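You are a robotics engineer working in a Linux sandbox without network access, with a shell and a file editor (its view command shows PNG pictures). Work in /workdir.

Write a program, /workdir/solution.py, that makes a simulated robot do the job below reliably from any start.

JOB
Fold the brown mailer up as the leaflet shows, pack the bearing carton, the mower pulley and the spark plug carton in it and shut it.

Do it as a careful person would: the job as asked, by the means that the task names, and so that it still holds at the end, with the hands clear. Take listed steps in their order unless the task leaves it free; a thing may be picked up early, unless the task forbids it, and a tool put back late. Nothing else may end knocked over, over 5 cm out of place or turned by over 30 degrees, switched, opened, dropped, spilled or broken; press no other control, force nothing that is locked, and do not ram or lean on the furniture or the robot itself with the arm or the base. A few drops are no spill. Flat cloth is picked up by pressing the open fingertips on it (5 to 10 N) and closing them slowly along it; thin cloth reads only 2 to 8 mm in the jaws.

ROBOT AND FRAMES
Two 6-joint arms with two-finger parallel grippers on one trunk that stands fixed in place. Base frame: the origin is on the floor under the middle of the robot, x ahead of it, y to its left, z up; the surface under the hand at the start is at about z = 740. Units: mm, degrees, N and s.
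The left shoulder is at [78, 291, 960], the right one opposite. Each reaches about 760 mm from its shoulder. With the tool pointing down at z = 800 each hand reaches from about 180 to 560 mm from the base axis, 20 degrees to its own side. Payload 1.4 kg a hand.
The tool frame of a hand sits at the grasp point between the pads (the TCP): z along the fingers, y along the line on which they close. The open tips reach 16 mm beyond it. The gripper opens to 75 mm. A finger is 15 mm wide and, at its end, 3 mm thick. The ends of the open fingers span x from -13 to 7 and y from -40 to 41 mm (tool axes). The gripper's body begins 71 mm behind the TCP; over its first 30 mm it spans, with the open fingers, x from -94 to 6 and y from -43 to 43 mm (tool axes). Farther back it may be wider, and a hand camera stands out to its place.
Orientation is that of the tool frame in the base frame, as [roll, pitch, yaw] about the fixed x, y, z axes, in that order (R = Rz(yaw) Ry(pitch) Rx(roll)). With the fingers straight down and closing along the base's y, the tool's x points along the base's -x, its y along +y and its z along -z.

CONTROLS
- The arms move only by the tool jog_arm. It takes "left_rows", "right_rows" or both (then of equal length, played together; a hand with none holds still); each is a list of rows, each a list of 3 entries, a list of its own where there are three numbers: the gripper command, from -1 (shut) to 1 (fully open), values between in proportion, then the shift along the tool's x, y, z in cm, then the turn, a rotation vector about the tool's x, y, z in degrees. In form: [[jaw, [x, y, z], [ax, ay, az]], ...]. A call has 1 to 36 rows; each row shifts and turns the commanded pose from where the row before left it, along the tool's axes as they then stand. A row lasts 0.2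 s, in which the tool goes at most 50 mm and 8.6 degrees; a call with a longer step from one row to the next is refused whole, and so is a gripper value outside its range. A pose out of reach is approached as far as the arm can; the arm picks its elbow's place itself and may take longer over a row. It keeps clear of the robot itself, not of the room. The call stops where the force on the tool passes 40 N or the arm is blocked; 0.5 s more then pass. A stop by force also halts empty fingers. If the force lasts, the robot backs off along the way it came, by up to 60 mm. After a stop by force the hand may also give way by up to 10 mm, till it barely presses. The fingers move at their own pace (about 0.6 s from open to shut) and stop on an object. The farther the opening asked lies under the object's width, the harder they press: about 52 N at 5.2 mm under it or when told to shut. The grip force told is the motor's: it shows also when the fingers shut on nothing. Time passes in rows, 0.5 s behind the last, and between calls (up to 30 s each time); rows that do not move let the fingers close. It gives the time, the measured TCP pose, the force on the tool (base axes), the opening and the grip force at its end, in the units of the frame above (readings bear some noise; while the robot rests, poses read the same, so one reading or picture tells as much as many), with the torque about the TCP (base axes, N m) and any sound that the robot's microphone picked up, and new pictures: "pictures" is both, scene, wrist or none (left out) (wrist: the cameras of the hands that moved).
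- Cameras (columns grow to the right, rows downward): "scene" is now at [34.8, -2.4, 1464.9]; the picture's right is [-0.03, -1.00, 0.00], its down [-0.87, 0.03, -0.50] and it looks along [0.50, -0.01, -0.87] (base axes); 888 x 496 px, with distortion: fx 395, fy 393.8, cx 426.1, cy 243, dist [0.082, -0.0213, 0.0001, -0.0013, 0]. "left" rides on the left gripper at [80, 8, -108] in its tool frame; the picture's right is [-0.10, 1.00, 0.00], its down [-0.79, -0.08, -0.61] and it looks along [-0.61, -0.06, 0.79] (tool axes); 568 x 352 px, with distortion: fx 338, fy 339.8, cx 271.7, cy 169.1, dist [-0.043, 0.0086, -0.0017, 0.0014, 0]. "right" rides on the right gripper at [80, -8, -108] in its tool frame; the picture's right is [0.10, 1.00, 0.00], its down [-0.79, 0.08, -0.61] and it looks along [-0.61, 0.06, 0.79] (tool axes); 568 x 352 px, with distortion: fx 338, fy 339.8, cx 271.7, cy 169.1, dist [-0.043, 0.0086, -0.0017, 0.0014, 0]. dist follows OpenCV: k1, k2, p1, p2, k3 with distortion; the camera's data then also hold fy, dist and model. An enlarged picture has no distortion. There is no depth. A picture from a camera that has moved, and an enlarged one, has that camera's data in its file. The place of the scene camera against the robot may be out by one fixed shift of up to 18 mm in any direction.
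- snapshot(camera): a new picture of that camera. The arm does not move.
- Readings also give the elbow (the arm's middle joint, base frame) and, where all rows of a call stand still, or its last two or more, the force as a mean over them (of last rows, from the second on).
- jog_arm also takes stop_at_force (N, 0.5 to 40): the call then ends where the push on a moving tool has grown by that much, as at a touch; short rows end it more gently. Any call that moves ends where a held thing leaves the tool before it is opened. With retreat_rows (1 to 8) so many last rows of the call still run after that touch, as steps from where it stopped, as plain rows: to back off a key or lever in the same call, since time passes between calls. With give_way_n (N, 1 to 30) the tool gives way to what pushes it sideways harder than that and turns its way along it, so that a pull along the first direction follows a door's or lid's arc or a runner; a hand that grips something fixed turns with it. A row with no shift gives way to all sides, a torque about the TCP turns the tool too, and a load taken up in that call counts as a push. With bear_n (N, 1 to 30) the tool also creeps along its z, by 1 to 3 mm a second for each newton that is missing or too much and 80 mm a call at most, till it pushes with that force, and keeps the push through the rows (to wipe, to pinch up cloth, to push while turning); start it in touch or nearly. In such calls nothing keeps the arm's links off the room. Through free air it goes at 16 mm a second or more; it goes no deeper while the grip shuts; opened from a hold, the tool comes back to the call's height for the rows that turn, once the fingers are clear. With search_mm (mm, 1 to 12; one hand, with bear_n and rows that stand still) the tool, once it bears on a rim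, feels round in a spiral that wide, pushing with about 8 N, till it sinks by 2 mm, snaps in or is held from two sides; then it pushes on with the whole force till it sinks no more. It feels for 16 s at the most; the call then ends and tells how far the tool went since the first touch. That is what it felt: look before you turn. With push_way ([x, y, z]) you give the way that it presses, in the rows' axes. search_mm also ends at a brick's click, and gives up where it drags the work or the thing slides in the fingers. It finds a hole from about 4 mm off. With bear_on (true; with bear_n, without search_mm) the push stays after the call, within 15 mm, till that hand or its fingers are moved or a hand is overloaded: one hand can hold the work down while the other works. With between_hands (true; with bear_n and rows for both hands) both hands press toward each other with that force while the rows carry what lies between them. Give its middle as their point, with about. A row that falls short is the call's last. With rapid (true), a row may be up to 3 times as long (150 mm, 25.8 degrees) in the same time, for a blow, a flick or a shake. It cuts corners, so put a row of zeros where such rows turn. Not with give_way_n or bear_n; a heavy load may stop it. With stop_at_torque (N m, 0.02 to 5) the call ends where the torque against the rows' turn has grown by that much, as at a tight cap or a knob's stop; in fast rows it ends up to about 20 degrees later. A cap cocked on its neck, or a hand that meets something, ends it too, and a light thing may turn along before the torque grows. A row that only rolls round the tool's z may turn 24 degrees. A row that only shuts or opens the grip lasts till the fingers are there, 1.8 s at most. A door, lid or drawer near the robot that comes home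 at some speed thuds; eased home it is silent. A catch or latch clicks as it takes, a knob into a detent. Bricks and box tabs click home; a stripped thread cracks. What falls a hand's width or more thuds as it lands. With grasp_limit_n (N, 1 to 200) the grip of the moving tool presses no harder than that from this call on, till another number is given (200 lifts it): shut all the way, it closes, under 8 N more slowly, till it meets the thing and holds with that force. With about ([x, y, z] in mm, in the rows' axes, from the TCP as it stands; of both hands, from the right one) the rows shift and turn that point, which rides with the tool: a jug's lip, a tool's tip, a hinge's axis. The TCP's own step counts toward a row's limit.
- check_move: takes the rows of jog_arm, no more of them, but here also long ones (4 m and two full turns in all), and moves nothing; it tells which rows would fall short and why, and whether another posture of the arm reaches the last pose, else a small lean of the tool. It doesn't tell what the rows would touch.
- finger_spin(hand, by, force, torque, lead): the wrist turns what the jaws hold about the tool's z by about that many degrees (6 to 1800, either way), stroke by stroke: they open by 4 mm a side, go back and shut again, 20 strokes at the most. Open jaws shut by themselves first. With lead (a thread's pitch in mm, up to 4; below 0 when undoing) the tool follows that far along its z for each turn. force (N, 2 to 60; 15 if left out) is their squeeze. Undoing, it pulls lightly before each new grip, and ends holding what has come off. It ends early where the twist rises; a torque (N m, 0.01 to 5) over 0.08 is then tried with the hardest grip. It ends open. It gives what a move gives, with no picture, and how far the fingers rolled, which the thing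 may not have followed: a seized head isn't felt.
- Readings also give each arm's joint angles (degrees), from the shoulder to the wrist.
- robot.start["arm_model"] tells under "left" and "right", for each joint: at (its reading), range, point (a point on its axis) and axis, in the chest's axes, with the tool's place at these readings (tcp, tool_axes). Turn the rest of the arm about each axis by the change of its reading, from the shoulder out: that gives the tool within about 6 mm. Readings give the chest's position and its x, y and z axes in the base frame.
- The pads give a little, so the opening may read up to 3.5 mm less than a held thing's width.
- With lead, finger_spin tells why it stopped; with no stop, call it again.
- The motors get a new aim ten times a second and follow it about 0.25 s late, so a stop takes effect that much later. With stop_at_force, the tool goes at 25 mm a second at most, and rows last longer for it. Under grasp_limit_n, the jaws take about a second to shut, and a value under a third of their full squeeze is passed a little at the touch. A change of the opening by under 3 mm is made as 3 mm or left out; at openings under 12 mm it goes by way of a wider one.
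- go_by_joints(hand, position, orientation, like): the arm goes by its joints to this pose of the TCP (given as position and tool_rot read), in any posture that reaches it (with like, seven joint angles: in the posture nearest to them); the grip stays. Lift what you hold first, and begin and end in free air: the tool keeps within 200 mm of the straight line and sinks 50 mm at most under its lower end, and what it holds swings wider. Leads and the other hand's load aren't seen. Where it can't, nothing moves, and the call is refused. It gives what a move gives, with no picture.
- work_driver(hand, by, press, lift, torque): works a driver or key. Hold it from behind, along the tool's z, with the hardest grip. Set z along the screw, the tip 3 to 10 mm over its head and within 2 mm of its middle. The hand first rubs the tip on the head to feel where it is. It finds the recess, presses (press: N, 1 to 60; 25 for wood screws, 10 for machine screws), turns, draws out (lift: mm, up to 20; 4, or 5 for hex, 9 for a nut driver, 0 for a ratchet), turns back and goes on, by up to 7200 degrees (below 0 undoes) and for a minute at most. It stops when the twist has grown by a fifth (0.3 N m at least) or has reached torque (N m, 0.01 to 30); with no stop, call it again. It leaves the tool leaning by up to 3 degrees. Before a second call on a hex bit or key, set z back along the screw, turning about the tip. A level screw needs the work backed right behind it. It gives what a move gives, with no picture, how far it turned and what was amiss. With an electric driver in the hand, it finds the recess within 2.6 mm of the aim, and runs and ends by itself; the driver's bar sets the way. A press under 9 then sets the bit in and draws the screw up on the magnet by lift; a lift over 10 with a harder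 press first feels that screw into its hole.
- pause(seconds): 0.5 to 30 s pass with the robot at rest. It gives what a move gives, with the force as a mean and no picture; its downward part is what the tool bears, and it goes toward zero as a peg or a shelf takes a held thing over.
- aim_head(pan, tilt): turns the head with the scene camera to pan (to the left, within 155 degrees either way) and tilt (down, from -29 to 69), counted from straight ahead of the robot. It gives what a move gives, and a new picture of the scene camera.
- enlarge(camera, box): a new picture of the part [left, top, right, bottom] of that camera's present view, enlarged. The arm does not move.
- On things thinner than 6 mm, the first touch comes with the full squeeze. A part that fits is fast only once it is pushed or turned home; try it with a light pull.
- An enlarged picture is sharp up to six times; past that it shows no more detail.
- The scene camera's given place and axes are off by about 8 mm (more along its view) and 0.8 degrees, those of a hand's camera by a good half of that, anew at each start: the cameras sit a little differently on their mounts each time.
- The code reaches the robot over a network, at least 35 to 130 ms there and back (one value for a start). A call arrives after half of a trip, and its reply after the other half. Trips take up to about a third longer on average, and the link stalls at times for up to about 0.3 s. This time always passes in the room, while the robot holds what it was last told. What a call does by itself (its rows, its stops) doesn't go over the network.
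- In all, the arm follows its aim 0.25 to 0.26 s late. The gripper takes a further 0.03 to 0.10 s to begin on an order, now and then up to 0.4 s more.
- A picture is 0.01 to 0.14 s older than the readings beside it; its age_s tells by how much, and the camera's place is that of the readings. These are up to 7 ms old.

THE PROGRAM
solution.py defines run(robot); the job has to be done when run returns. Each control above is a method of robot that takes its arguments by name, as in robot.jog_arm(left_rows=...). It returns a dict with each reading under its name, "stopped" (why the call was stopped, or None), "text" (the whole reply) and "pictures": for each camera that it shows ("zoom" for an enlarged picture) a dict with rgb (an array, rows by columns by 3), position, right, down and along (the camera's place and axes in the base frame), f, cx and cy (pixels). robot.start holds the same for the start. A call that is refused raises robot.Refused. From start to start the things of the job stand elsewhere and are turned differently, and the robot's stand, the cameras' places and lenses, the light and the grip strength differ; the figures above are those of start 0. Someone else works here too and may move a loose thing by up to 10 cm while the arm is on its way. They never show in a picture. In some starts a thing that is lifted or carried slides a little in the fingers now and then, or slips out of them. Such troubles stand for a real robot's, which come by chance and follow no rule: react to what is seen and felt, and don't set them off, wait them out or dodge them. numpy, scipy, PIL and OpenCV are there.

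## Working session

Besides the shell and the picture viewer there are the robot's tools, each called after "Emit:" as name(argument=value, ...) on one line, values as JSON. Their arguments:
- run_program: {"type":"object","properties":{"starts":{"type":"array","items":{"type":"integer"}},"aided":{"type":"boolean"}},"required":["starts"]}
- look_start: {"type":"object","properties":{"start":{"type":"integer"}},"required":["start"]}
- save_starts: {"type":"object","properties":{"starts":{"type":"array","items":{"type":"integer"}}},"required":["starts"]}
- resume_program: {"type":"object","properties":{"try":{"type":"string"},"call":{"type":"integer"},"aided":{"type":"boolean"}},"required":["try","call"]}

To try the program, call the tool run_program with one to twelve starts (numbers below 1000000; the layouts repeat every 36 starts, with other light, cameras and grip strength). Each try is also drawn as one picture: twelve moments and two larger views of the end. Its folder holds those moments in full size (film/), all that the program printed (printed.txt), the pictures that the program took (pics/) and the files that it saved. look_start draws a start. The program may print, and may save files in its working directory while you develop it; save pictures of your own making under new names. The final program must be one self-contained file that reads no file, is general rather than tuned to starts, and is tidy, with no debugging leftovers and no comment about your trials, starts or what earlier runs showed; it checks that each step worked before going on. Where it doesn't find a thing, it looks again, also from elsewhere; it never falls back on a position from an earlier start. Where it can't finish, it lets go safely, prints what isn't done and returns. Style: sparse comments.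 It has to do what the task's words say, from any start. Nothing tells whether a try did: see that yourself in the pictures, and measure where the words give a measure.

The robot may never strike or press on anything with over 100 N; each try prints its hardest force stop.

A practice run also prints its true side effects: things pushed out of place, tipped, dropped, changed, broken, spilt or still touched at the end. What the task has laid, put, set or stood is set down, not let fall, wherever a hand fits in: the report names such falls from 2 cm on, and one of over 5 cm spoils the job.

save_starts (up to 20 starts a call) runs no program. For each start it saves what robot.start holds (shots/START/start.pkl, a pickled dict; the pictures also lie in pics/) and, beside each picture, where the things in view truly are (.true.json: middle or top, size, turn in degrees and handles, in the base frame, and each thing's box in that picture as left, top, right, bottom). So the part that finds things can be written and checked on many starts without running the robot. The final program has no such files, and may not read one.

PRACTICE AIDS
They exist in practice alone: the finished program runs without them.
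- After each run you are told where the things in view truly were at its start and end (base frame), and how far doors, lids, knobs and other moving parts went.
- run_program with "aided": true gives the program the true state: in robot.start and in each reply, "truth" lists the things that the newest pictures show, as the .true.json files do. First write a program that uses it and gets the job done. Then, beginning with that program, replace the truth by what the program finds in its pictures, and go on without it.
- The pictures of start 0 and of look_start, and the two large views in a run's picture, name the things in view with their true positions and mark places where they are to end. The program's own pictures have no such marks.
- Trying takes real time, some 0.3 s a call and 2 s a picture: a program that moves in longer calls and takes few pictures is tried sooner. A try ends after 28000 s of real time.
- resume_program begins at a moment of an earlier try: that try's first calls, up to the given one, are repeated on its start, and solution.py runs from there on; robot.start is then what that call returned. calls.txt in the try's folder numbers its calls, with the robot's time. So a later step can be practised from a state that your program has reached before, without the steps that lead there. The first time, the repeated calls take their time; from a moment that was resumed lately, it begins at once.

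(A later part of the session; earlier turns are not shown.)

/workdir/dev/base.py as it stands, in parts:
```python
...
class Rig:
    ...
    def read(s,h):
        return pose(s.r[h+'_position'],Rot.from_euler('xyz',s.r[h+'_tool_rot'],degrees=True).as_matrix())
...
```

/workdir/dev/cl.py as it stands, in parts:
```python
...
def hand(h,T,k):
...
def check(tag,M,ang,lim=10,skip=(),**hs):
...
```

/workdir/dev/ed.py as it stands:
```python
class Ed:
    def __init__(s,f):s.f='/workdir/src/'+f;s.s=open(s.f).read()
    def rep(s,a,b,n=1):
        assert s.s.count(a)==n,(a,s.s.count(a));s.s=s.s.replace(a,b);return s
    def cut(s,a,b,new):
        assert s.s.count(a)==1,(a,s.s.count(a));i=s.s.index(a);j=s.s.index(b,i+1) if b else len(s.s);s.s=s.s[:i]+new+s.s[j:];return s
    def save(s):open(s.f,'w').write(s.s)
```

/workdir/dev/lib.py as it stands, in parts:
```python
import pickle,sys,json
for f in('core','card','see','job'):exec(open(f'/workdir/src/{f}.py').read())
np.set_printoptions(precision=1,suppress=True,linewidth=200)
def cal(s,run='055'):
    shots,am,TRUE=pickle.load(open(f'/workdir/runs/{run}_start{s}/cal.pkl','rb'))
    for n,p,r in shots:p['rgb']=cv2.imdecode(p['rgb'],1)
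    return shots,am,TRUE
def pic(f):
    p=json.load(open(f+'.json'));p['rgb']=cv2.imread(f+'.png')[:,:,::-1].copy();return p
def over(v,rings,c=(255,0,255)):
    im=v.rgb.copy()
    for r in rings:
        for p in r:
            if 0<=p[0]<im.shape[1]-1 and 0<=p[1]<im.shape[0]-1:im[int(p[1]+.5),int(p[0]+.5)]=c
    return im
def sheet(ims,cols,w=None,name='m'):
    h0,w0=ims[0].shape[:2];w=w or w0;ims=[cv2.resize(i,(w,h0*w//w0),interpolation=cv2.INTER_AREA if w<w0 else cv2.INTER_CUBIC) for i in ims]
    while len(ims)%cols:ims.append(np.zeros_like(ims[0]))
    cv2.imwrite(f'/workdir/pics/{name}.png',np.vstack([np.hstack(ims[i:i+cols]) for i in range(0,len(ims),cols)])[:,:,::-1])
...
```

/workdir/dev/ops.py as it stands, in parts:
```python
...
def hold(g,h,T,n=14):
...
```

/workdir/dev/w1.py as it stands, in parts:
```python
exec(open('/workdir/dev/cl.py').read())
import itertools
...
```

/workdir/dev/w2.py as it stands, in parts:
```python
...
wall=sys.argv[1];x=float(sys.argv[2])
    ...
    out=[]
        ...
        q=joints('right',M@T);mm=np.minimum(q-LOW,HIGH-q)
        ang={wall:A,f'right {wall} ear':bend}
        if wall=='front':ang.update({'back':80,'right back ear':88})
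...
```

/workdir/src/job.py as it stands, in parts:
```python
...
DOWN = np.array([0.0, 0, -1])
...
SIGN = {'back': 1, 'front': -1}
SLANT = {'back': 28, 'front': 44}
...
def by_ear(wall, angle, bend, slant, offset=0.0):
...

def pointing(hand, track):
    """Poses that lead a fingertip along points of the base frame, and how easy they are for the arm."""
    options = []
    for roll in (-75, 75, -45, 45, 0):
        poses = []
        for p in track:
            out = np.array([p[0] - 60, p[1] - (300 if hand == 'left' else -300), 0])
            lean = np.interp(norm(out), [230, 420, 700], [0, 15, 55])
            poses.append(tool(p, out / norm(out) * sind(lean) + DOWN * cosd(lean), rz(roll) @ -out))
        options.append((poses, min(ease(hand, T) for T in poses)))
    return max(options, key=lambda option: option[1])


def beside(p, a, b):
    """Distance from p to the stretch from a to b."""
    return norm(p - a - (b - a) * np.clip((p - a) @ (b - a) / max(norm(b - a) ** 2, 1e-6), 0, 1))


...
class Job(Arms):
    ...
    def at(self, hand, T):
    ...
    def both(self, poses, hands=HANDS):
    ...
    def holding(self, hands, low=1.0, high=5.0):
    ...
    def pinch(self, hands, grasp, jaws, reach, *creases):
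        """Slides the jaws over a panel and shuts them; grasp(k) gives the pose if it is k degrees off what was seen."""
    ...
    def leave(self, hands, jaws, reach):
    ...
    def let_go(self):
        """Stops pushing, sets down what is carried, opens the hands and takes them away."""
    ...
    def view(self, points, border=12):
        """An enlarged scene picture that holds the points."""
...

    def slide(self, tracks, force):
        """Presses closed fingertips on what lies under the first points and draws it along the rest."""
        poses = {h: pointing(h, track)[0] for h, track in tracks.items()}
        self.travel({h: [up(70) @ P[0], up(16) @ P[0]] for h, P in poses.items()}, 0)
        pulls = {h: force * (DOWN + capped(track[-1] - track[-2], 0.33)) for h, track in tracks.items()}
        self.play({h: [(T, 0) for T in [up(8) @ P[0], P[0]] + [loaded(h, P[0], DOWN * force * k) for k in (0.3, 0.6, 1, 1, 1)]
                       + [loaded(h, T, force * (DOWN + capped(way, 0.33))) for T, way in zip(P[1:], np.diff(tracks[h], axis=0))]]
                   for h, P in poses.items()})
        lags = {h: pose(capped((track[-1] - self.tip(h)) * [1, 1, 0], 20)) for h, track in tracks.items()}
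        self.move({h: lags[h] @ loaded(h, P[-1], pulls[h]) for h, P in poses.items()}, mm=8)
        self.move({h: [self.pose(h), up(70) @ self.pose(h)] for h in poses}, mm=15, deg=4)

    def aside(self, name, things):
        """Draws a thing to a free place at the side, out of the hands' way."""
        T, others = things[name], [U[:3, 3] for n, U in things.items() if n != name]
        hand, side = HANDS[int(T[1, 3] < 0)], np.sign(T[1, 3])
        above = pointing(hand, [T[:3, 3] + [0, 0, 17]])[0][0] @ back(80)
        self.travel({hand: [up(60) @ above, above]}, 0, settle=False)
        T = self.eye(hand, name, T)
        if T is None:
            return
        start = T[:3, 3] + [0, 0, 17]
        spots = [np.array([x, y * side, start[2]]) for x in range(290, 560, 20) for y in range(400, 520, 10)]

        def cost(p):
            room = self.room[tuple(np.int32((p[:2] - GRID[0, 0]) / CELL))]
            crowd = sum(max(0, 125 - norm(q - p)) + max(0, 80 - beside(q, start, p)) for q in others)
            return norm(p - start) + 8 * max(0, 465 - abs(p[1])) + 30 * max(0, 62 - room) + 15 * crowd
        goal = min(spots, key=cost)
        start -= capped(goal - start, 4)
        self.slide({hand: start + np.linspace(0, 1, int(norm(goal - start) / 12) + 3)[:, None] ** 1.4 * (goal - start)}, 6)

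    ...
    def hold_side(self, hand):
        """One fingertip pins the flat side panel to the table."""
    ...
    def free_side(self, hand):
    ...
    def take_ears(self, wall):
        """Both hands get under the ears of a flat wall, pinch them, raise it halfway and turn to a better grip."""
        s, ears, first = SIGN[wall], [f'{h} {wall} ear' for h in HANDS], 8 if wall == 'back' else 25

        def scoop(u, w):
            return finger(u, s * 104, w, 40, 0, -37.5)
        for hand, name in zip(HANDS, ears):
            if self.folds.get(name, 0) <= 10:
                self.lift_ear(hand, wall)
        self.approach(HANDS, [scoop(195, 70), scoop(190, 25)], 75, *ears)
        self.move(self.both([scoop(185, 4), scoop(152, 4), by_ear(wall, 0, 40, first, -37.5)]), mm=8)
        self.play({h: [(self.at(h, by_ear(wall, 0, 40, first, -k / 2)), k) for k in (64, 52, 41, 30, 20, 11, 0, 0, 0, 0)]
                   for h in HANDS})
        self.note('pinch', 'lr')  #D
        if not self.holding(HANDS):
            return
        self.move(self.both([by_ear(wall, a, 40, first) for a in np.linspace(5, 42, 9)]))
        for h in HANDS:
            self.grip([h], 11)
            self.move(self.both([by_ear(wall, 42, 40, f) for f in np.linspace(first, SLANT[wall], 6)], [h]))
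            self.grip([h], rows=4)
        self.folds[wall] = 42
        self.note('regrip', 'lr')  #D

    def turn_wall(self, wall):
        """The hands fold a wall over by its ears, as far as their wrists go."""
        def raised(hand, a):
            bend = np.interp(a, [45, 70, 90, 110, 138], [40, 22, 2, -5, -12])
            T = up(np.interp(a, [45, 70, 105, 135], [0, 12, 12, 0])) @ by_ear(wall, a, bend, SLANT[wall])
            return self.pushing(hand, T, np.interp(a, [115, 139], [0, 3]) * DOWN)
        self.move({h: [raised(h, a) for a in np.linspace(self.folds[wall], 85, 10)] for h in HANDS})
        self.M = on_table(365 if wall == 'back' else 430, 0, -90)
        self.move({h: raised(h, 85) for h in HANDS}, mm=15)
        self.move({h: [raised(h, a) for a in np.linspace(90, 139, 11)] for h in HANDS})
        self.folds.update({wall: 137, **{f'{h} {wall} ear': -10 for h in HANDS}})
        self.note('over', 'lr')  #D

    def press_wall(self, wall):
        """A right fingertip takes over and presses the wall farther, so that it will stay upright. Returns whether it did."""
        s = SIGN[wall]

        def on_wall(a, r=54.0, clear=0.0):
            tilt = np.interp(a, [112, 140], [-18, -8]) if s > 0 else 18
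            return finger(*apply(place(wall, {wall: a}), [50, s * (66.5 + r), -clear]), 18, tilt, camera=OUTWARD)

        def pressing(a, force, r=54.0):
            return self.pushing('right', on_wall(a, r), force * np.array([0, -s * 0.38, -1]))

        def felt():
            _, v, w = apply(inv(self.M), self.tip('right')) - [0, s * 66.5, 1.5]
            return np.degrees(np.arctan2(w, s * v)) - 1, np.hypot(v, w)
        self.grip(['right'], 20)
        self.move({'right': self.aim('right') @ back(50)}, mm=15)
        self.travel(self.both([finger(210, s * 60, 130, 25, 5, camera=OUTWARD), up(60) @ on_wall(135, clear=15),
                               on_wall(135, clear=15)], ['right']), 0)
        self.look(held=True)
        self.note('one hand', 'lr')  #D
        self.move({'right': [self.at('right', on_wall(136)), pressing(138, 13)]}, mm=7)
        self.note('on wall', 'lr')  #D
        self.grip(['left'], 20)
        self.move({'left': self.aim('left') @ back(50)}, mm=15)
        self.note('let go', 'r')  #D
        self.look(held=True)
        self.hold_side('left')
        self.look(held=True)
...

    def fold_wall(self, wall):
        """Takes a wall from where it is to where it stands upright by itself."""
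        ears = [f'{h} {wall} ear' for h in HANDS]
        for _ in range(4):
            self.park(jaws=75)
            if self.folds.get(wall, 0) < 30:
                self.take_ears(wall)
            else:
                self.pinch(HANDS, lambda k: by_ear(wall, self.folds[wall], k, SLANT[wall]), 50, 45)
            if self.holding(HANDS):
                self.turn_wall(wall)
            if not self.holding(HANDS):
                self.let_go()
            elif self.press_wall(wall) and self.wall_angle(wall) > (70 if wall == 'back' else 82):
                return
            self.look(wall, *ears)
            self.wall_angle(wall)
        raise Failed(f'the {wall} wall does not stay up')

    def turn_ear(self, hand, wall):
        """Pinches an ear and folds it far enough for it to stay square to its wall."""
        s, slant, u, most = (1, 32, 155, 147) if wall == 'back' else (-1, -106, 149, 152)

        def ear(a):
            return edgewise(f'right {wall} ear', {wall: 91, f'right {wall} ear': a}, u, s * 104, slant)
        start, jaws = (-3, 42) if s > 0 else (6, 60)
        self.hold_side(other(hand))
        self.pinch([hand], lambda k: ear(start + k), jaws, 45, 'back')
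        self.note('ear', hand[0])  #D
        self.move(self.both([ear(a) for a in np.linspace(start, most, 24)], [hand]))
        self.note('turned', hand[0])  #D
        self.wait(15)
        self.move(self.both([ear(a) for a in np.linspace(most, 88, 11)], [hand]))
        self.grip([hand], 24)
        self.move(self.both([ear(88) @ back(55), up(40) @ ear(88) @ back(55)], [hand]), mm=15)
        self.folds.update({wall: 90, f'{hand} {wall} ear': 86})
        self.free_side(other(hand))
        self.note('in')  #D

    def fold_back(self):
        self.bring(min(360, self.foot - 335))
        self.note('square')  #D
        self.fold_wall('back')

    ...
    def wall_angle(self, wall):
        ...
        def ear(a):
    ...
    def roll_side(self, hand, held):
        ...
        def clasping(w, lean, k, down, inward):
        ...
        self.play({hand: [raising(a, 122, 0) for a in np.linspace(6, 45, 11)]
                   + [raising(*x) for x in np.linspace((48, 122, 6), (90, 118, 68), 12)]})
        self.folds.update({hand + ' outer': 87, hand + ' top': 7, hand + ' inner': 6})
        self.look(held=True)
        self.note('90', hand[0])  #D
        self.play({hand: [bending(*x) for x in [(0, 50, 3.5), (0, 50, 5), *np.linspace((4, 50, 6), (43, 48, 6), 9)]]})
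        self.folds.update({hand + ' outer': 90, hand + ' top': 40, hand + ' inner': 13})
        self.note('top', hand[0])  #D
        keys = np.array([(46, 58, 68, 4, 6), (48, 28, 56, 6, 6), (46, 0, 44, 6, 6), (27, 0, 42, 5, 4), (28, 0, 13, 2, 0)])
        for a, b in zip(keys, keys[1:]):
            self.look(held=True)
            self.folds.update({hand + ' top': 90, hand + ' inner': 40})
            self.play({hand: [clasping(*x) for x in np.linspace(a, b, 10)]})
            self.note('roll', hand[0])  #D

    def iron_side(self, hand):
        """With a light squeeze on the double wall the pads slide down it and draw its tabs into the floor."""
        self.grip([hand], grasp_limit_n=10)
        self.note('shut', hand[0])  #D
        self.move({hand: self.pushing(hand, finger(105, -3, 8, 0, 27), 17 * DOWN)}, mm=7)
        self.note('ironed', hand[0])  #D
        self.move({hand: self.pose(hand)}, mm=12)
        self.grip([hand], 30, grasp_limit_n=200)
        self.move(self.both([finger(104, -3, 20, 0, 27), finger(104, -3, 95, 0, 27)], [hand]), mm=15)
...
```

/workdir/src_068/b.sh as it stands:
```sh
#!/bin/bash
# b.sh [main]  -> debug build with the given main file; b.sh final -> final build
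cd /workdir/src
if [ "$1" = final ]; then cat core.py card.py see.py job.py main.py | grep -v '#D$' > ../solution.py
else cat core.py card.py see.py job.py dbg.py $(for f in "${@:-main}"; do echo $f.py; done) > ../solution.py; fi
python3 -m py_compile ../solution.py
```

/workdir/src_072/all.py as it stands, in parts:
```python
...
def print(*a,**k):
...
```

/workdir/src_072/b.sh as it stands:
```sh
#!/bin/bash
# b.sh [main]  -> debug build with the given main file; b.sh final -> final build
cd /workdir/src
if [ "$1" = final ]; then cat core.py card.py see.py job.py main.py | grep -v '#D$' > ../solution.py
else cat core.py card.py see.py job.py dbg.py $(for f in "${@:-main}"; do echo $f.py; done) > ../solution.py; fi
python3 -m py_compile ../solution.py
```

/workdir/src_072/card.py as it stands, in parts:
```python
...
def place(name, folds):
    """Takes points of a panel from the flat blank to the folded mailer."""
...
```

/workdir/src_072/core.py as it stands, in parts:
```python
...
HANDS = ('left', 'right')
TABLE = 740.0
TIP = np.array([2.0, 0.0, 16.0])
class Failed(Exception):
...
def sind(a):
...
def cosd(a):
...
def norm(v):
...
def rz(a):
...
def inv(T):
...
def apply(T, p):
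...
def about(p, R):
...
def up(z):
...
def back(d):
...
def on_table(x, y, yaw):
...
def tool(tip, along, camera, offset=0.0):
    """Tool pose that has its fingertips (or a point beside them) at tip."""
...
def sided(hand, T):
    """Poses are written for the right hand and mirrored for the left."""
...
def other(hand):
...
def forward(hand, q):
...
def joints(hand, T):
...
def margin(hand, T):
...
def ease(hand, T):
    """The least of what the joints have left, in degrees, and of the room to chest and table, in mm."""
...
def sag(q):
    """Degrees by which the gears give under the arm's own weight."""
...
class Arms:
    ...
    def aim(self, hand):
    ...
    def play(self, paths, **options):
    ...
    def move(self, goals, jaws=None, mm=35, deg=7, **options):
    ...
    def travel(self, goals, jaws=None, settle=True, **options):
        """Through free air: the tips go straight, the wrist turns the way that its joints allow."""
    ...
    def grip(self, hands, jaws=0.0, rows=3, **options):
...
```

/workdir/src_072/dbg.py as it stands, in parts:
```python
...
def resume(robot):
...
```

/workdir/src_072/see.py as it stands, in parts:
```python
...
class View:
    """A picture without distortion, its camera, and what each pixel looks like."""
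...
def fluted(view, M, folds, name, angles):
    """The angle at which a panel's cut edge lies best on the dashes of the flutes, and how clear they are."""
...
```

Emit:
resume_program(try="074_start12", call=28, aided=true)

```text
start 12: the program ran to its end; ended at 65 s after 55 calls; force stops 0; side effects: spares spark is still touched; picture: runs/076_start12/film.png
truly, at the start (base frame, mm): brown mailer middle [451.0, -38.0, 741.0], turned -122.0 degrees; bearing carton middle [418.0, 362.0, 748.0], turned -17.0 degrees; brown mailer inside top [454.0, -40.0, 743.0], turned -122.0 degrees; mower pulley middle [528.0, -384.0, 748.0], turned -104.0 degrees; spark plug carton middle [711.0, 186.0, 749.0], turned 78.0 degrees; brown mailer right outer wall middle [376.0, -159.0, 741.0], turned to 0.0 degrees (shut 90.0, open 0.0); brown mailer right wall top middle [357.0, -190.0, 741.0], turned to 0.0 degrees (shut 90.0, open 0.0); brown mailer right inner wall middle [338.0, -221.0, 741.0], turned to 0.0 degrees (shut 90.0, open 0.0); brown mailer right front ear middle [296.0, -101.0, 741.0], turned to -0.0 degrees (shut 90.0, open 0.0); brown mailer right back ear middle [464.0, -205.0, 741.0], turned to 0.0 degrees (shut 90.0, open 0.0); brown mailer front wall middle [366.0, 15.0, 741.0], turned to 0.0 degrees (shut 90.0, open 0.0); brown mailer back wall middle [536.0, -91.0, 741.0], turned to -0.0 degrees (shut 90.0, open 0.0); brown mailer right lid wing middle [556.0, -247.0, 741.0], turned to 0.0 degrees (shut 90.0, open 0.0); brown mailer left front ear middle [438.0, 129.0, 741.0], turned to -0.0 degrees (shut 90.0, open 0.0); brown mailer lid middle [620.0, -142.0, 741.0], turned to -0.0 degrees (shut 90.0, open 0.0);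 brown mailer left outer wall middle [526.0, 83.0, 741.0], turned to 0.0 degrees (shut 90.0, open 0.0)
truly, at the end (base frame, mm): brown mailer middle [451.0, -38.0, 741.0], turned -122.0 degrees; bearing carton middle [418.0, 362.0, 748.0], turned -17.0 degrees; brown mailer inside top [454.0, -40.0, 743.0], turned -122.0 degrees; mower pulley middle [528.0, -384.0, 748.0], turned -104.0 degrees; spark plug carton middle [588.0, 267.0, 749.0], turned 102.0 degrees; brown mailer left inner wall middle [564.0, 145.0, 741.0], turned to 0.0 degrees (shut 90.0, open 0.0); brown mailer left wall top middle [545.0, 114.0, 741.0], turned to 0.0 degrees (shut 90.0, open 0.0); brown mailer left outer wall middle [526.0, 83.0, 741.0], turned to 0.0 degrees (shut 90.0, open 0.0); brown mailer left front ear middle [438.0, 129.0, 741.0], turned to -0.0 degrees (shut 90.0, open 0.0); brown mailer left back ear middle [606.0, 25.0, 741.0], turned to 0.0 degrees (shut 90.0, open 0.0); brown mailer right inner wall middle [338.0, -221.0, 741.0], turned to 0.0 degrees (shut 90.0, open 0.0); brown mailer left lid wing middle [685.0, -39.0, 741.0], turned to 0.0 degrees (shut 90.0, open 0.0); brown mailer right wall top middle [357.0, -190.0, 741.0], turned to 0.0 degrees (shut 90.0, open 0.0); brown mailer right back ear middle [464.0, -205.0, 741.0], turned to 0.0 degrees (shut 90.0, open 0.0); brown mailer front wall middle [366.0, 15.0, 741.0], turned to 0.0 degrees (shut 90.0, open 0.0); brown mailer right outer wall middle [376.0, -159.0, 741.0], turned to 0.0 degrees (shut 90.0, open 0.0)
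truly, parts that move: brown mailer right outer wall turns from 90 (shut) to 0 (open) degrees: 0 at the start, 0 to 0 on the way, 0 at the end; brown mailer right wall top turns from 90 (shut) to 0 (open) degrees: 0 at the start, 0 to 0 on the way, 0 at the end; brown mailer right inner wall turns from 90 (shut) to 0 (open) degrees: 0 at the start, 0 to 0 on the way, 0 at the end; brown mailer right front ear turns from 90 (shut) to 0 (open) degrees: -0 at the start, -0 to -0 on the way, -0 at the end; brown mailer right back ear turns from 90 (shut) to 0 (open) degrees: 0 at the start, 0 to 0 on the way, 0 at the end; brown mailer front wall turns from 90 (shut) to 0 (open) degrees: 0 at the start, 0 to 0 on the way, 0 at the end; brown mailer back wall turns from 90 (shut) to 0 (open) degrees: -0 at the start, -0 to -0 on the way, -0 at the end; brown mailer right lid wing turns from 90 (shut) to 0 (open) degrees: 0 at the start, 0 to 0 on the way, 0 at the end
above 711,195,35 aim 709,194,33 spark 707,197,749 78,0
load 706,192,16 aim 671,200,-33 spark 707,197,749 78,0
pull 706,198,15 aim 662,216,-39 spark 707,198,749 78,0
pull 706,198,16 aim 659,220,-39 spark 707,198,749 78,0
pull 702,204,16 aim 655,225,-38 spark 703,203,749 78,0
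pull 697,207,15 aim 651,230,-38 spark 699,208,749 79,0
pull 694,214,16 aim 647,236,-37 spark 695,214,749 79,0
pull 689,221,17 aim 642,242,-36 spark 691,221,749 80,0
ease 13.70482212012189
above 736,215,24 aim 735,216,25 spark 691,221,749 80,0
down 733,216,2 aim 725,217,-12 spark 691,221,749 80,0
hook 725,222,3 aim 707,231,-19 spark 683,224,749 80,0
hook 713,229,2 aim 697,237,-18 spark 671,231,749 81,0
hook 703,236,1 aim 686,244,-18 spark 661,237,749 82,0
hook 693,242,1 aim 675,250,-17 spark 652,242,749 83,0
hook 683,248,1 aim 664,256,-16 spark 644,246,749 83,0
hook 673,254,1 aim 653,263,-15 spark 636,251,749 85,0
hook 662,261,1 aim 642,269,-14 spark 626,257,749 86,0
hook 653,266,1 aim 631,276,-14 spark 619,261,749 87,0
hook 643,272,2 aim 621,282,-13 spark 610,265,749 89,0
hook 631,279,2 aim 610,288,-12 spark 600,269,749 92,0
hook 621,285,2 aim 599,295,-11 spark 592,272,749 97,0
hook 610,291,2 aim 589,301,-11 spark 583,276,749 102,0
```

```bash
cd /workdir; cat runs/076_start12/log.txt
```

```text
cat: runs/076_start12/log.txt: No such file or directory
```

```bash
cd /workdir; cp -r src src_074
python3 - <<'EOF'
exec(open('/workdir/dev/ed.py').read())
e=Ed('job.py')
e.cut('def pointing(','def beside(','''def overhand(wall, angle, bend):
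    """The grip on an ear with the hand turned half round, for a wall that leans over the floor."""
    return by_ear(wall, angle, bend, 36 if wall == 'back' else 28) @ back(-4) @ about(TIP, rz(180))


def pointing(hand, track, enough=np.inf):
    """Poses that lead a fingertip along points of the base frame, and how easy they are for the arm.

    Without roll both pads touch, which holds best; that is taken if its ease is enough.
    """
    options = []
    for roll in (0, -45, 45, -75, 75):
        poses = []
        for p in track:
            out = np.array([p[0] - 60, p[1] - (300 if hand == 'left' else -300), 0])
            lean = np.interp(norm(out), [230, 420, 640, 710], [0, 15, 43, 53])
            poses.append(tool(p, out / norm(out) * sind(lean) + DOWN * cosd(lean), rz(roll) @ -out))
        options.append((poses, min(ease(hand, T) for T in poses)))
    return max(options, key=lambda option: min(option[1], enough))


''')
e.rep('''    def slide(self, tracks, force):''','''    def slide(self, tracks, force, enough=np.inf):''')
e.rep('''poses = {h: pointing(h, track)[0] for h, track in tracks.items()}''','''poses = {h: pointing(h, track, enough)[0] for h, track in tracks.items()}''')
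e.rep('''above = pointing(hand, [T[:3, 3] + [0, 0, 17]])[0][0] @ back(80)''','''above = pointing(hand, [T[:3, 3] + [0, 0, 17]], 2)[0][0] @ back(80)''')
e.rep('''** 1.4 * (goal - start)}, 6)''','''** 1.4 * (goal - start)}, 6, 2)''')
e.cut('    def turn_wall(','    def fold_wall(','''    def turn_wall(self, wall):
        """The hands fold a wall over by its ears, as far as their wrists go, and press its crease on the table."""
        def raised(hand, a):
            bend = np.interp(a, [45, 70, 90, 110, 128], [40, 22, 2, -6, -12])
            T = up(np.interp(a, [45, 70, 100, 120], [0, 12, 12, 0])) @ by_ear(wall, a, bend, SLANT[wall])
            return self.pushing(hand, T, np.interp(a, [110, 128], [0, 5]) * DOWN)
        self.move({h: [raised(h, a) for a in np.linspace(self.folds[wall], 85, 10)] for h in HANDS})
        self.M = on_table(365 if wall == 'back' else 430, 0, -90)
        self.move({h: raised(h, 85) for h in HANDS}, mm=15)
        self.move({h: [raised(h, a) for a in np.linspace(90, 128, 10)] for h in HANDS})
        self.folds.update({wall: 126, **{f'{h} {wall} ear': -10 for h in HANDS}})
        self.note('over', 'lr')  #D
        ends = []
        for h, u in zip(HANDS, (-105, 105)):
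            panel = self.pose(h) @ inv(sided(h, by_ear(wall, 128, -12, SLANT[wall]))) @ place(wall, {wall: 128})
            p, way = apply(panel, [u, SIGN[wall] * 66.5, 1.5]), panel[:3, 1]
            ends.append(p + way * (TABLE + 1.5 - p[2]) / way[2])
        x, y, _ = ends[1] - ends[0]
        self.M = on_table(*np.mean(ends, 0)[:2], np.degrees(np.arctan2(y, x))) @ pose([0, -SIGN[wall] * 66.5, 0])
        self.note('felt', 'lr')  #D

    def change_grip(self, hand, wall):
        """One hand takes its ear anew, turned half round, while the other holds the wall. Returns whether both hold."""
        self.move({hand: self.pose(hand)}, mm=10, deg=3)
        self.leave([hand], 24, 55)
        self.travel({hand: pose(self.M[:3, 0] * (-25 if hand == 'left' else 25)) @ up(70) @ self.aim(hand)}, settle=False)
        for k in (0, 14, -14):
            T = overhand(wall, 128, k - 22)
            self.travel(self.both([up(50) @ T @ back(75), T @ back(48)], [hand]), 56)
            self.note('by', hand[0])  #D
            self.move(self.both([T], [hand]), mm=12)
            self.grip([hand], rows=4)
            self.note('flipped', 'lr')  #D
            if self.holding([hand]):
                self.move({hand: self.pushing(hand, overhand(wall, 128, -22), 4 * DOWN)}, mm=8, deg=3)
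                break
            self.leave([hand], 56, 48)
        return self.holding(HANDS)

    def press_wall(self, wall):
        """Folds the wall so far that it will stay upright, and sets the mailer where its ears are turned in."""
        def bent(hand, a, force):
            return self.pushing(hand, overhand(wall, a, np.interp(a, [128, 150], [-24, -35])), force * DOWN)
        self.move({h: [bent(h, a, np.interp(a, [128, 156], [4, 10])) for a in np.linspace(130, 156, 10)] for h in HANDS})
        self.wait(5)
        self.note('flat', 'lr')  #D
        held = self.holding(HANDS, high=7)
        self.move({h: [bent(h, a, np.interp(a, [128, 156], [1, 8])) for a in np.linspace(152, 128, 8)] for h in HANDS})
        self.M = on_table(455 if wall == 'back' else 445, 0, -90)
        self.move({h: [bent(h, 128, 1), bent(h, 118, 1)] for h in HANDS}, mm=12, deg=3)
        self.note('eased', 'lr')  #D
        self.leave(HANDS, 56, 55)
        self.move({h: up(60) @ self.aim(h) for h in HANDS})
        self.folds.update({wall: 90, **{f'{h} {wall} ear': -12 for h in HANDS}})
        self.note('up')  #D
        return held

''')
e.rep('''            if not self.holding(HANDS):
                self.let_go()
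            elif self.press_wall(wall) and self.wall_angle(wall) > (70 if wall == 'back' else 82):
                return
''','''            if not (self.holding(HANDS) and all(self.change_grip(h, wall) for h in HANDS)):
                self.let_go()
            elif self.press_wall(wall) and self.wall_angle(wall) > (70 if wall == 'back' else 82):
                return
''')
e.rep('''        keys = np.array([(46, 58, 68, 4, 6), (48, 28, 56, 6, 6), (46, 0, 44, 6, 6), (27, 0, 42, 5, 4), (28, 0, 13, 2, 0)])
''','''        keys = np.array([(46, 58, 68, 4, 6), (48, 28, 56, 6, 6), (46, 0, 44, 6, 6), (27, 0, 42, 5, 4), (21, 0, 34, 2, 3)])
''')
e.rep('''            self.note('roll', hand[0])  #D
''','''            self.note('roll', hand[0])  #D
        # The tabs drag on the floor; the inner finger has to rise as it shuts, or they jam.
        for first, lean in ((34, 4), (22, 8), (22, 12), (22, 12)):
            self.play({hand: [clasping(*x) for x in np.linspace((21, 0, first, 2, 2), (25, lean, 6, -1, 0), 10)]})
            self.note('squeezed', hand[0])  #D
            if self.width(hand) < 11.5:
                break
            self.grip([hand], 22)
        self.play({hand: [clasping(23, 0, 6, 1, 0)]})
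''')
e.save()
EOF
cat > dev/w3.py <<'EOF'
exec(open('/workdir/dev/cl.py').read())
class R:
    start={}
class G(Job):
    def __init__(s):s.zero={h:np.zeros(6) for h in HANDS};s.trim={h:np.zeros(3) for h in HANDS};s.jaws={h:0 for h in HANDS};s.sent={};s.n=0
    def pose(s,h):return s.aim(h)
    def tip(s,h):return apply(s.aim(h),TIP)
    def width(s,h):return 2
    def note(s,t,*a):print('--',t)
    def wait(s,t):pass
    def pushing(s,h,T,*a):return s.at(h,T)
    def drive(s,steps,**k):
        for i,st in enumerate(steps):
            for h,(q,j) in st.items():s.sent[h]=(q,forward(h,q));s.jaws[h]=j
            if 'right' in st and(i%3==2 or i==len(steps)-1):
                import io,contextlib;b=io.StringIO()
                with contextlib.redirect_stdout(b):check('',s.M,s.ang(),22,skip=('ear',),right=(inv(s.M)@s.aim('right'),s.jaws['right']))
                o=b.getvalue().strip()
                if o!=getattr(s,'o',0) and(len(o)>12 or margin('right',s.aim('right'))<12):print('  ',apply(inv(s.M),s.tip('right')).round(),o)
                s.o=o
        return True
for wall,x in(('back',365),('front',430)):
    g=G();g.M=on_table(x,0,-90);print('=====',wall)
    base={} if wall=='back' else {'back':85,'right back ear':88}
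    g.ang=lambda:{**base,wall:126,f'right {wall} ear':-5,'lid':4*(wall=='back')}
    for h in HANDS:q=joints(h,g.at(h,by_ear(wall,128,-12,SLANT[wall])));g.sent[h]=(q-sag(q),0)
    g.change_grip('right',wall)
    for a,b,xx,j,d in((140,-30,x,3,0),(156,-35,x,3,0),(128,-24,455,3,0),(118,-24,455,3,0),(118,-24,455,56,0),(118,-24,455,56,55)):
        check(f'{a} {xx} {j}',on_table(xx,0,-90),{**base,wall:a if j<9 else 92,f'right {wall} ear':b if j<9 else -12},22,skip=('ear',),right=(overhand(wall,a,b)@back(d),j))
EOF
python3 dev/w3.py
```

```text
===== back
   [139.  49.  36.] R m8(q6) f+/rw 9, f-/rw 13, body/rw 14
   [139.  49.  36.] R m8(q6) f+/rw 10, body/rw 14
   [175.  43.  56.] R m0(q6)
-- by
   [134.  54.  37.] R m33(q5) f-/table 19, body/table 18
   [134.  54.  37.] R m33(q5) body/table 18
-- flipped
140 365 3 R m37(q5) 
156 365 3 R m40(q3) 
128 455 3 R m33(q5) body/table 21
118 455 3 R m33(q5) body/table 19
118 455 56 R m33(q5) f+/back 20, body/table 19
118 455 56 R m24(q4) 
===== front
   [139. -49.  36.] R m7(q6) body/table 17
   [203. -32. 141.] R m4(q4)
   [202. -35. 140.] R m8(q4)
   [201. -38. 138.] R m11(q4)
-- by
   [134. -54.  37.] R m26(q5) f-/table 17
-- flipped
140 430 3 R m31(q5) 
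156 430 3 R m33(q5) f+/rw 17, f-/rw 20, body/rw 12
128 455 3 R m28(q5) 
118 455 3 R m29(q5) 
118 455 56 R m29(q5) f+/front 22
118 455 56 R m27(q5) 
```

```bash
cd /workdir; cat > /tmp/a.py <<'EOF'
exec(open('/workdir/dev/cl.py').read())
for f in (16,20,24,28):
  for a,b in((118,-24),(128,-22),(140,-30),(156,-35)):
    T=by_ear('front',a,b,f)@back(-4)@about(TIP,rz(180))
    check(f'f{f} {a}',on_table(430,0,-90),{'back':91,'right back ear':88,'front':a,'right front ear':b},30,skip=('front ear',),right=(T,3))
EOF
python3 /tmp/a.py
```

```text
f16 118 R m21(q5) f+/front 29, f-/front 29, cam/table 3
f16 128 R m19(q5) f+/front 29, f-/front 29, cam/table 10
f16 140 R m26(q5) f+/front 29, f-/front 29
f16 156 R m29(q5) f+/front 29, f+/rw 25, f-/table 28, f-/front 29, body/rw 19
f20 118 R m24(q5) f+/front 29, f-/front 29, cam/table 13
f20 128 R m21(q5) f+/front 29, f-/front 29, cam/table 18
f20 140 R m27(q5) f+/front 29, f-/front 29
f20 156 R m30(q5) f+/front 29, f+/rw 18, f-/table 28, f-/front 29, f-/rw 25, body/rw 13
f24 118 R m26(q5) f+/front 29, f-/front 29, cam/table 22
f24 128 R m24(q5) f+/front 29, f-/front 29, cam/table 27
f24 140 R m29(q5) f+/front 29, f-/front 29, body/rw 29
f24 156 R m31(q5) f+/front 29, f+/rw 12, f-/table 29, f-/front 29, f-/rw 20, body/rw 7
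f28 118 R m29(q5) f+/front 29, f-/front 29
f28 128 R m26(q5) f+/front 29, f-/front 29, body/rw 29
f28 140 R m31(q5) f+/front 29, f-/front 29, f-/rw 26, body/rw 22
f28 156 R m33(q5) f+/front 29, f+/rw 7, f-/table 29, f-/front 29, f-/rw 16, body/rw 1
```

```bash
cd /workdir; python3 - <<'EOF'
exec(open('/workdir/dev/ed.py').read())
e=Ed('job.py')
e.rep("36 if wall == 'back' else 28)","36 if wall == 'back' else 21)")
e.rep("bent(h, 118, 1)]","bent(h, 121, 1)]")
e.save()
EOF
cat > src/m2.py <<'EOF'
def run(robot):
    g=resume(robot);wall='back'
    g.turn_wall(wall)
    print(all(g.change_grip(h, wall) for h in HANDS))
    print(g.press_wall(wall),g.wall_angle(wall))
    g.stage=3;g.note('== back')
EOF
python3 dev/st.py 074_start2:109; src/b.sh r m2
```

```text
(no output)
```

Emit:
resume_program(try="074_start2", call=109, aided=true)

```text
start 2: the program ran to its end; ended at 216 s after 41 calls; force stops 0; side effects: none; picture: runs/077_start2/film.png
truly, at the start (base frame, mm): brown mailer middle [371.0, -79.0, 741.0], turned -80.0 degrees; bearing carton middle [492.0, 233.0, 748.0], turned -120.0 degrees; brown mailer inside top [375.0, -79.0, 743.0], turned -80.0 degrees; mower pulley middle [397.0, -492.0, 748.0], turned -57.0 degrees; spark plug carton middle [383.0, 245.0, 749.0], turned 13.0 degrees; brown mailer left front ear middle [251.0, 37.0, 741.0], turned to -0.0 degrees (shut 90.0, open 0.0); brown mailer left outer wall middle [347.0, 61.0, 741.0], turned to 0.0 degrees (shut 90.0, open 0.0); brown mailer left wall top middle [341.0, 97.0, 741.0], turned to 0.0 degrees (shut 90.0, open 0.0); brown mailer left inner wall middle [335.0, 133.0, 741.0], turned to 0.0 degrees (shut 90.0, open 0.0); brown mailer right front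 ear middle [297.0, -229.0, 741.0], turned to -0.0 degrees (shut 90.0, open 0.0); brown mailer front wall middle [273.0, -96.0, 741.0], turned to 0.0 degrees (shut 90.0, open 0.0); brown mailer right outer wall middle [396.0, -219.0, 741.0], turned to 0.0 degrees (shut 90.0, open 0.0); brown mailer right wall top middle [402.0, -256.0, 741.0], turned to 0.0 degrees (shut 90.0, open 0.0); brown mailer left back ear middle [446.0, 70.0, 741.0], turned to 0.0 degrees (shut 90.0, open 0.0); brown mailer right inner wall middle [408.0, -291.0, 741.0], turned to 0.0 degrees (shut 90.0, open 0.0); brown mailer right back ear middle [492.0, -195.0, 741.0], turned to 0.0 degrees (shut 90.0, open 0.0)
truly, at the end (base frame, mm): brown mailer middle [453.0, 6.0, 741.0], turned -89.0 degrees; bearing carton middle [527.0, 476.0, 748.0], turned -93.0 degrees; brown mailer inside top [457.0, 6.0, 743.0], turned -89.0 degrees; mower pulley middle [397.0, -492.0, 748.0], turned -57.0 degrees; spark plug carton middle [385.0, 472.0, 749.0], turned 49.0 degrees; brown mailer left lid wing middle [523.0, 130.0, 875.0], turned to 0.1 degrees (shut 90.0, open 0.0); brown mailer right lid wing middle [526.0, -115.0, 875.0], turned to 0.1 degrees (shut 90.0, open 0.0); brown mailer right back ear middle [527.0, -127.0, 774.0], turned to -6.8 degrees (shut 90.0, open 0.0); brown mailer left back ear middle [523.0, 142.0, 774.0], turned to -7.6 degrees (shut 90.0, open 0.0); brown mailer right wall top middle [456.0, -173.0, 742.0], turned to -0.0 degrees (shut 90.0, open 0.0); brown mailer right inner wall middle [457.0, -209.0, 742.0], turned to 0.0 degrees (shut 90.0, open 0.0); brown mailer left wall top middle [451.0, 185.0, 742.0], turned to -0.1 degrees (shut 90.0, open 0.0); brown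 mailer left inner wall middle [450.0, 221.0, 742.0], turned to 0.0 degrees (shut 90.0, open 0.0); brown mailer right outer wall middle [456.0, -136.0, 742.0], turned to 0.2 degrees (shut 90.0, open 0.0); brown mailer left outer wall middle [451.0, 148.0, 742.0], turned to 0.1 degrees (shut 90.0, open 0.0); brown mailer lid middle [524.0, 7.0, 873.0], turned to 0.0 degrees (shut 90.0, open 0.0)
truly, parts that move: brown mailer left front ear turns from 90 (shut) to 0 (open) degrees: -0 at the start, -0 to 0.5 on the way, 0.5 at the end; brown mailer left outer wall turns from 90 (shut) to 0 (open) degrees: 0 at the start, -0.1 to 0.6 on the way, 0.1 at the end; brown mailer left wall top turns from 90 (shut) to 0 (open) degrees: 0 at the start, -0.1 to 0 on the way, -0.1 at the end; brown mailer left inner wall turns from 90 (shut) to 0 (open) degrees: 0 at the start, 0 to 0.1 on the way, 0 at the end; brown mailer right front ear turns from 90 (shut) to 0 (open) degrees: -0 at the start, -0 to 0.7 on the way, 0.6 at the end; brown mailer front wall turns from 90 (shut) to 0 (open) degrees: 0 at the start, 0 to 0 on the way, 0 at the end; brown mailer right outer wall turns from 90 (shut) to 0 (open) degrees: 0 at the start, 0 to 0.8 on the way, 0.2 at the end; brown mailer right wall top turns from 90 (shut) to 0 (open) degrees: 0 at the start, 0 to 0 on the way, -0 at the end
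over #115 163s (0,-4,0,0/0) L[-136,41,35 e13,8,21 w2] R[137,42,36 e-12,9,22 w2] back=79 lbe=-11 rbe=-10
felt #116 163s (-1,4,0,0/0) L[-136,51,35 e13,8,21 w2] R[136,49,36 e-12,9,22 w2]
by #123 175s (-1,4,0,0/0) L[-171,47,68 e0,-1,0 w56] back=127 lbe=-1
flipped #126 179s (-1,4,0,0/0) L[-134,54,38 e1,0,2 w2] R[135,49,36 e-13,9,22 w2] lbe=-21
by #134 192s (-1,3,0,0/0) R[170,48,68 e0,0,0 w56] rbe=-2
flipped #137 196s (-2,3,0,0/0) L[-134,53,37 e6,4,17 w2] R[136,57,39 e2,3,2 w2] rbe=-21
True
flat #141 205s (-2,2,0,1/0) L[-133,40,33 e17,23,37 w2] R[134,46,35 e-16,29,39 w2] lbe=-32 rbe=-32
eased #144 211s (-2,-2,0,0/0) L[-134,55,39 e2,-3,5 w2] R[137,60,37 e2,2,4 w2] back=119 lbe=-24 rbe=-23
up #148 215s (-2,-3,0,0/0) back=88 lbe=-8 rbe=-7
  saw 451,2,-90 e-1,0,0 0.85 back=90/88
True 90.26534988154359
== back #150 215s (1,0,0,0/0)
```

```bash
cd /workdir; cat runs/077_start2/log.txt
```

```text
cat: runs/077_start2/log.txt: No such file or directory
```

```bash
cd /workdir; cat > dev/pics.py <<'EOF'
exec(open('/workdir/dev/lib.py').read())
import glob
NM={'front wall':'front','back wall':'back','lid':'lid','tuck flap':'tuck'}
for _s in HANDS:NM.update({_s+' front ear':_s+' front ear',_s+' back ear':_s+' back ear',_s+' lid wing':_s+' wing',_s+' outer wall':_s+' outer',_s+' wall top':_s+' top',_s+' inner wall':_s+' inner'})
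def zooms(run):
    """yields (call, view(with fix), state after, true M, true folds) for each enlarge"""
    LOG,ST=pickle.load(open(f'/workdir/runs/{run}/log.pkl','rb'))
    fs=sorted([f for f in glob.glob(f'/workdir/runs/{run}/pics/*.png') if not f.split('/')[-1].startswith('000')],key=lambda f:int(f.split('/')[-1].split('_')[0]))
    calls=[i for i,e in enumerate(LOG) if e['name'] in('snapshot','enlarge','aim_head')]
    S=pickle.loads(ST[max(ST)][1])
    for i,f in zip(calls[::-1],fs[::-1]):
        e=LOG[i]
        if e['name']!='enlarge' or i<30 or i+1>=len(LOG):continue
        T=e['truth'];m=T['brown mailer']
        yield i+1,f[:-4],S['fix'],LOG[i+1],S['gauge']@on_table(*m['centre'][:2],m['yaw']),{NM[k]:t['now'] for k,t in T.items() if k in NM}
def load(f,fix):
    v=View(pic(f));v.pose=v.pose@fix;return v
EOF
cat > /tmp/a.py <<'EOF'
exec(open('/workdir/dev/pics.py').read())
for run in sys.argv[1:]:
  for n,f,fix,nx,M,F in list(zooms(run))[::-1]:
    if F.get('back',0)<60 or F.get('right outer',0)>20:continue
    if min(apply(inv(M),apply(nx['pose'][h],TIP))[0]*s for h,s in zip(HANDS,(-1,1)))<160:continue
    v=load(f,fix)
    if v.focus[0]<600:continue
    o=[]
    for w in('back','front'):
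      if F.get(w,0)>60:
        for h in HANDS:
            nm=f'{h} {w} ear';a,c=fluted(v,nx['M'],nx['folds'],nm,np.arange(-40,110,1.))
            o.append('%s %.0f/%.0f(%.2f)'%(h[0]+w[0],a,F[nm],c))
    print(run[-2:],n,*o)
EOF
python3 /tmp/a.py 074_start9 074_start5 2>&1 | tail -50
```

```text
t9 200 lb 71/-7(0.14) rb 66/-7(0.06)
t9 208 lb 71/-7(0.13) rb 66/-7(0.06)
t9 209 lb 26/-7(0.13) rb 99/-7(0.13)
t9 228 lb -1/-5(0.20) rb -4/-7(0.18)
t9 249 lb 91/89(0.28) rb -4/-7(0.25)
t9 383 lb 95/88(0.14) rb 85/85(0.13) lf 109/87(0.20) rf 109/89(0.16)
t9 390 lb 90/88(0.26) rb 87/85(0.23) lf 88/87(0.20) rf 93/89(0.24)
t9 397 lb 90/88(0.27) rb 86/85(0.30) lf 88/87(0.27) rf 92/89(0.28)
t5 159 lb 109/2(0.12) rb -12/1(0.05)
t5 160 lb 22/2(0.14) rb 85/1(0.11)
t5 167 lb -36/2(0.13) rb 59/2(0.14)
t5 174 lb -12/2(0.20) rb 98/-3(0.16)
t5 181 lb 109/2(0.17) rb 101/-3(0.16)
t5 188 lb 109/2(0.16) rb 103/-3(0.18)
t5 195 lb 109/2(0.18) rb 104/-3(0.16)
t5 202 lb 104/2(0.17) rb 105/-3(0.17)
t5 209 lb 100/2(0.13) rb 109/-3(0.14)
t5 216 lb 105/2(0.13) rb 105/-3(0.17)
t5 251 lb 91/5(0.13) rb 109/-2(0.14)
t5 261 lb 91/5(0.12) rb 109/-2(0.14)
t5 319 lb 95/5(0.09) rb 57/64(0.20)
```

```bash
cd /workdir; python3 - <<'EOF'
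exec(open('/workdir/dev/ed.py').read())
e=Ed('job.py')
e.cut('''        start, jaws = (-3, 42) if s > 0 else (6, 60)''','''    def fold_back(self):''','''        for start in (-5 if s > 0 else 6, 45, 20):
            self.hold_side(other(hand))
            self.pinch([hand], lambda k: ear(start + k), 42 if s > 0 else 60, 45, 'back')
            self.note('ear', hand[0])  #D
            self.move(self.both([ear(a) for a in np.linspace(start, most, 24)], [hand]))
            self.note('turned', hand[0])  #D
            self.wait(15)
            turned = self.holding([hand])
            self.move(self.both([ear(a) for a in np.linspace(most, 88, 11)], [hand]))
            self.grip([hand], 24)
            self.move(self.both([ear(88) @ back(55), up(40) @ ear(88) @ back(55)], [hand]), mm=15)
            self.free_side(other(hand))
            self.note('in')  #D
            if turned:
                return self.folds.update({wall: 90, f'{hand} {wall} ear': 86})
        raise Failed(f'the {hand} {wall} ear does not stay in')

''')
e.save()
EOF
src/b.sh main all
```

```text
(no output)
```

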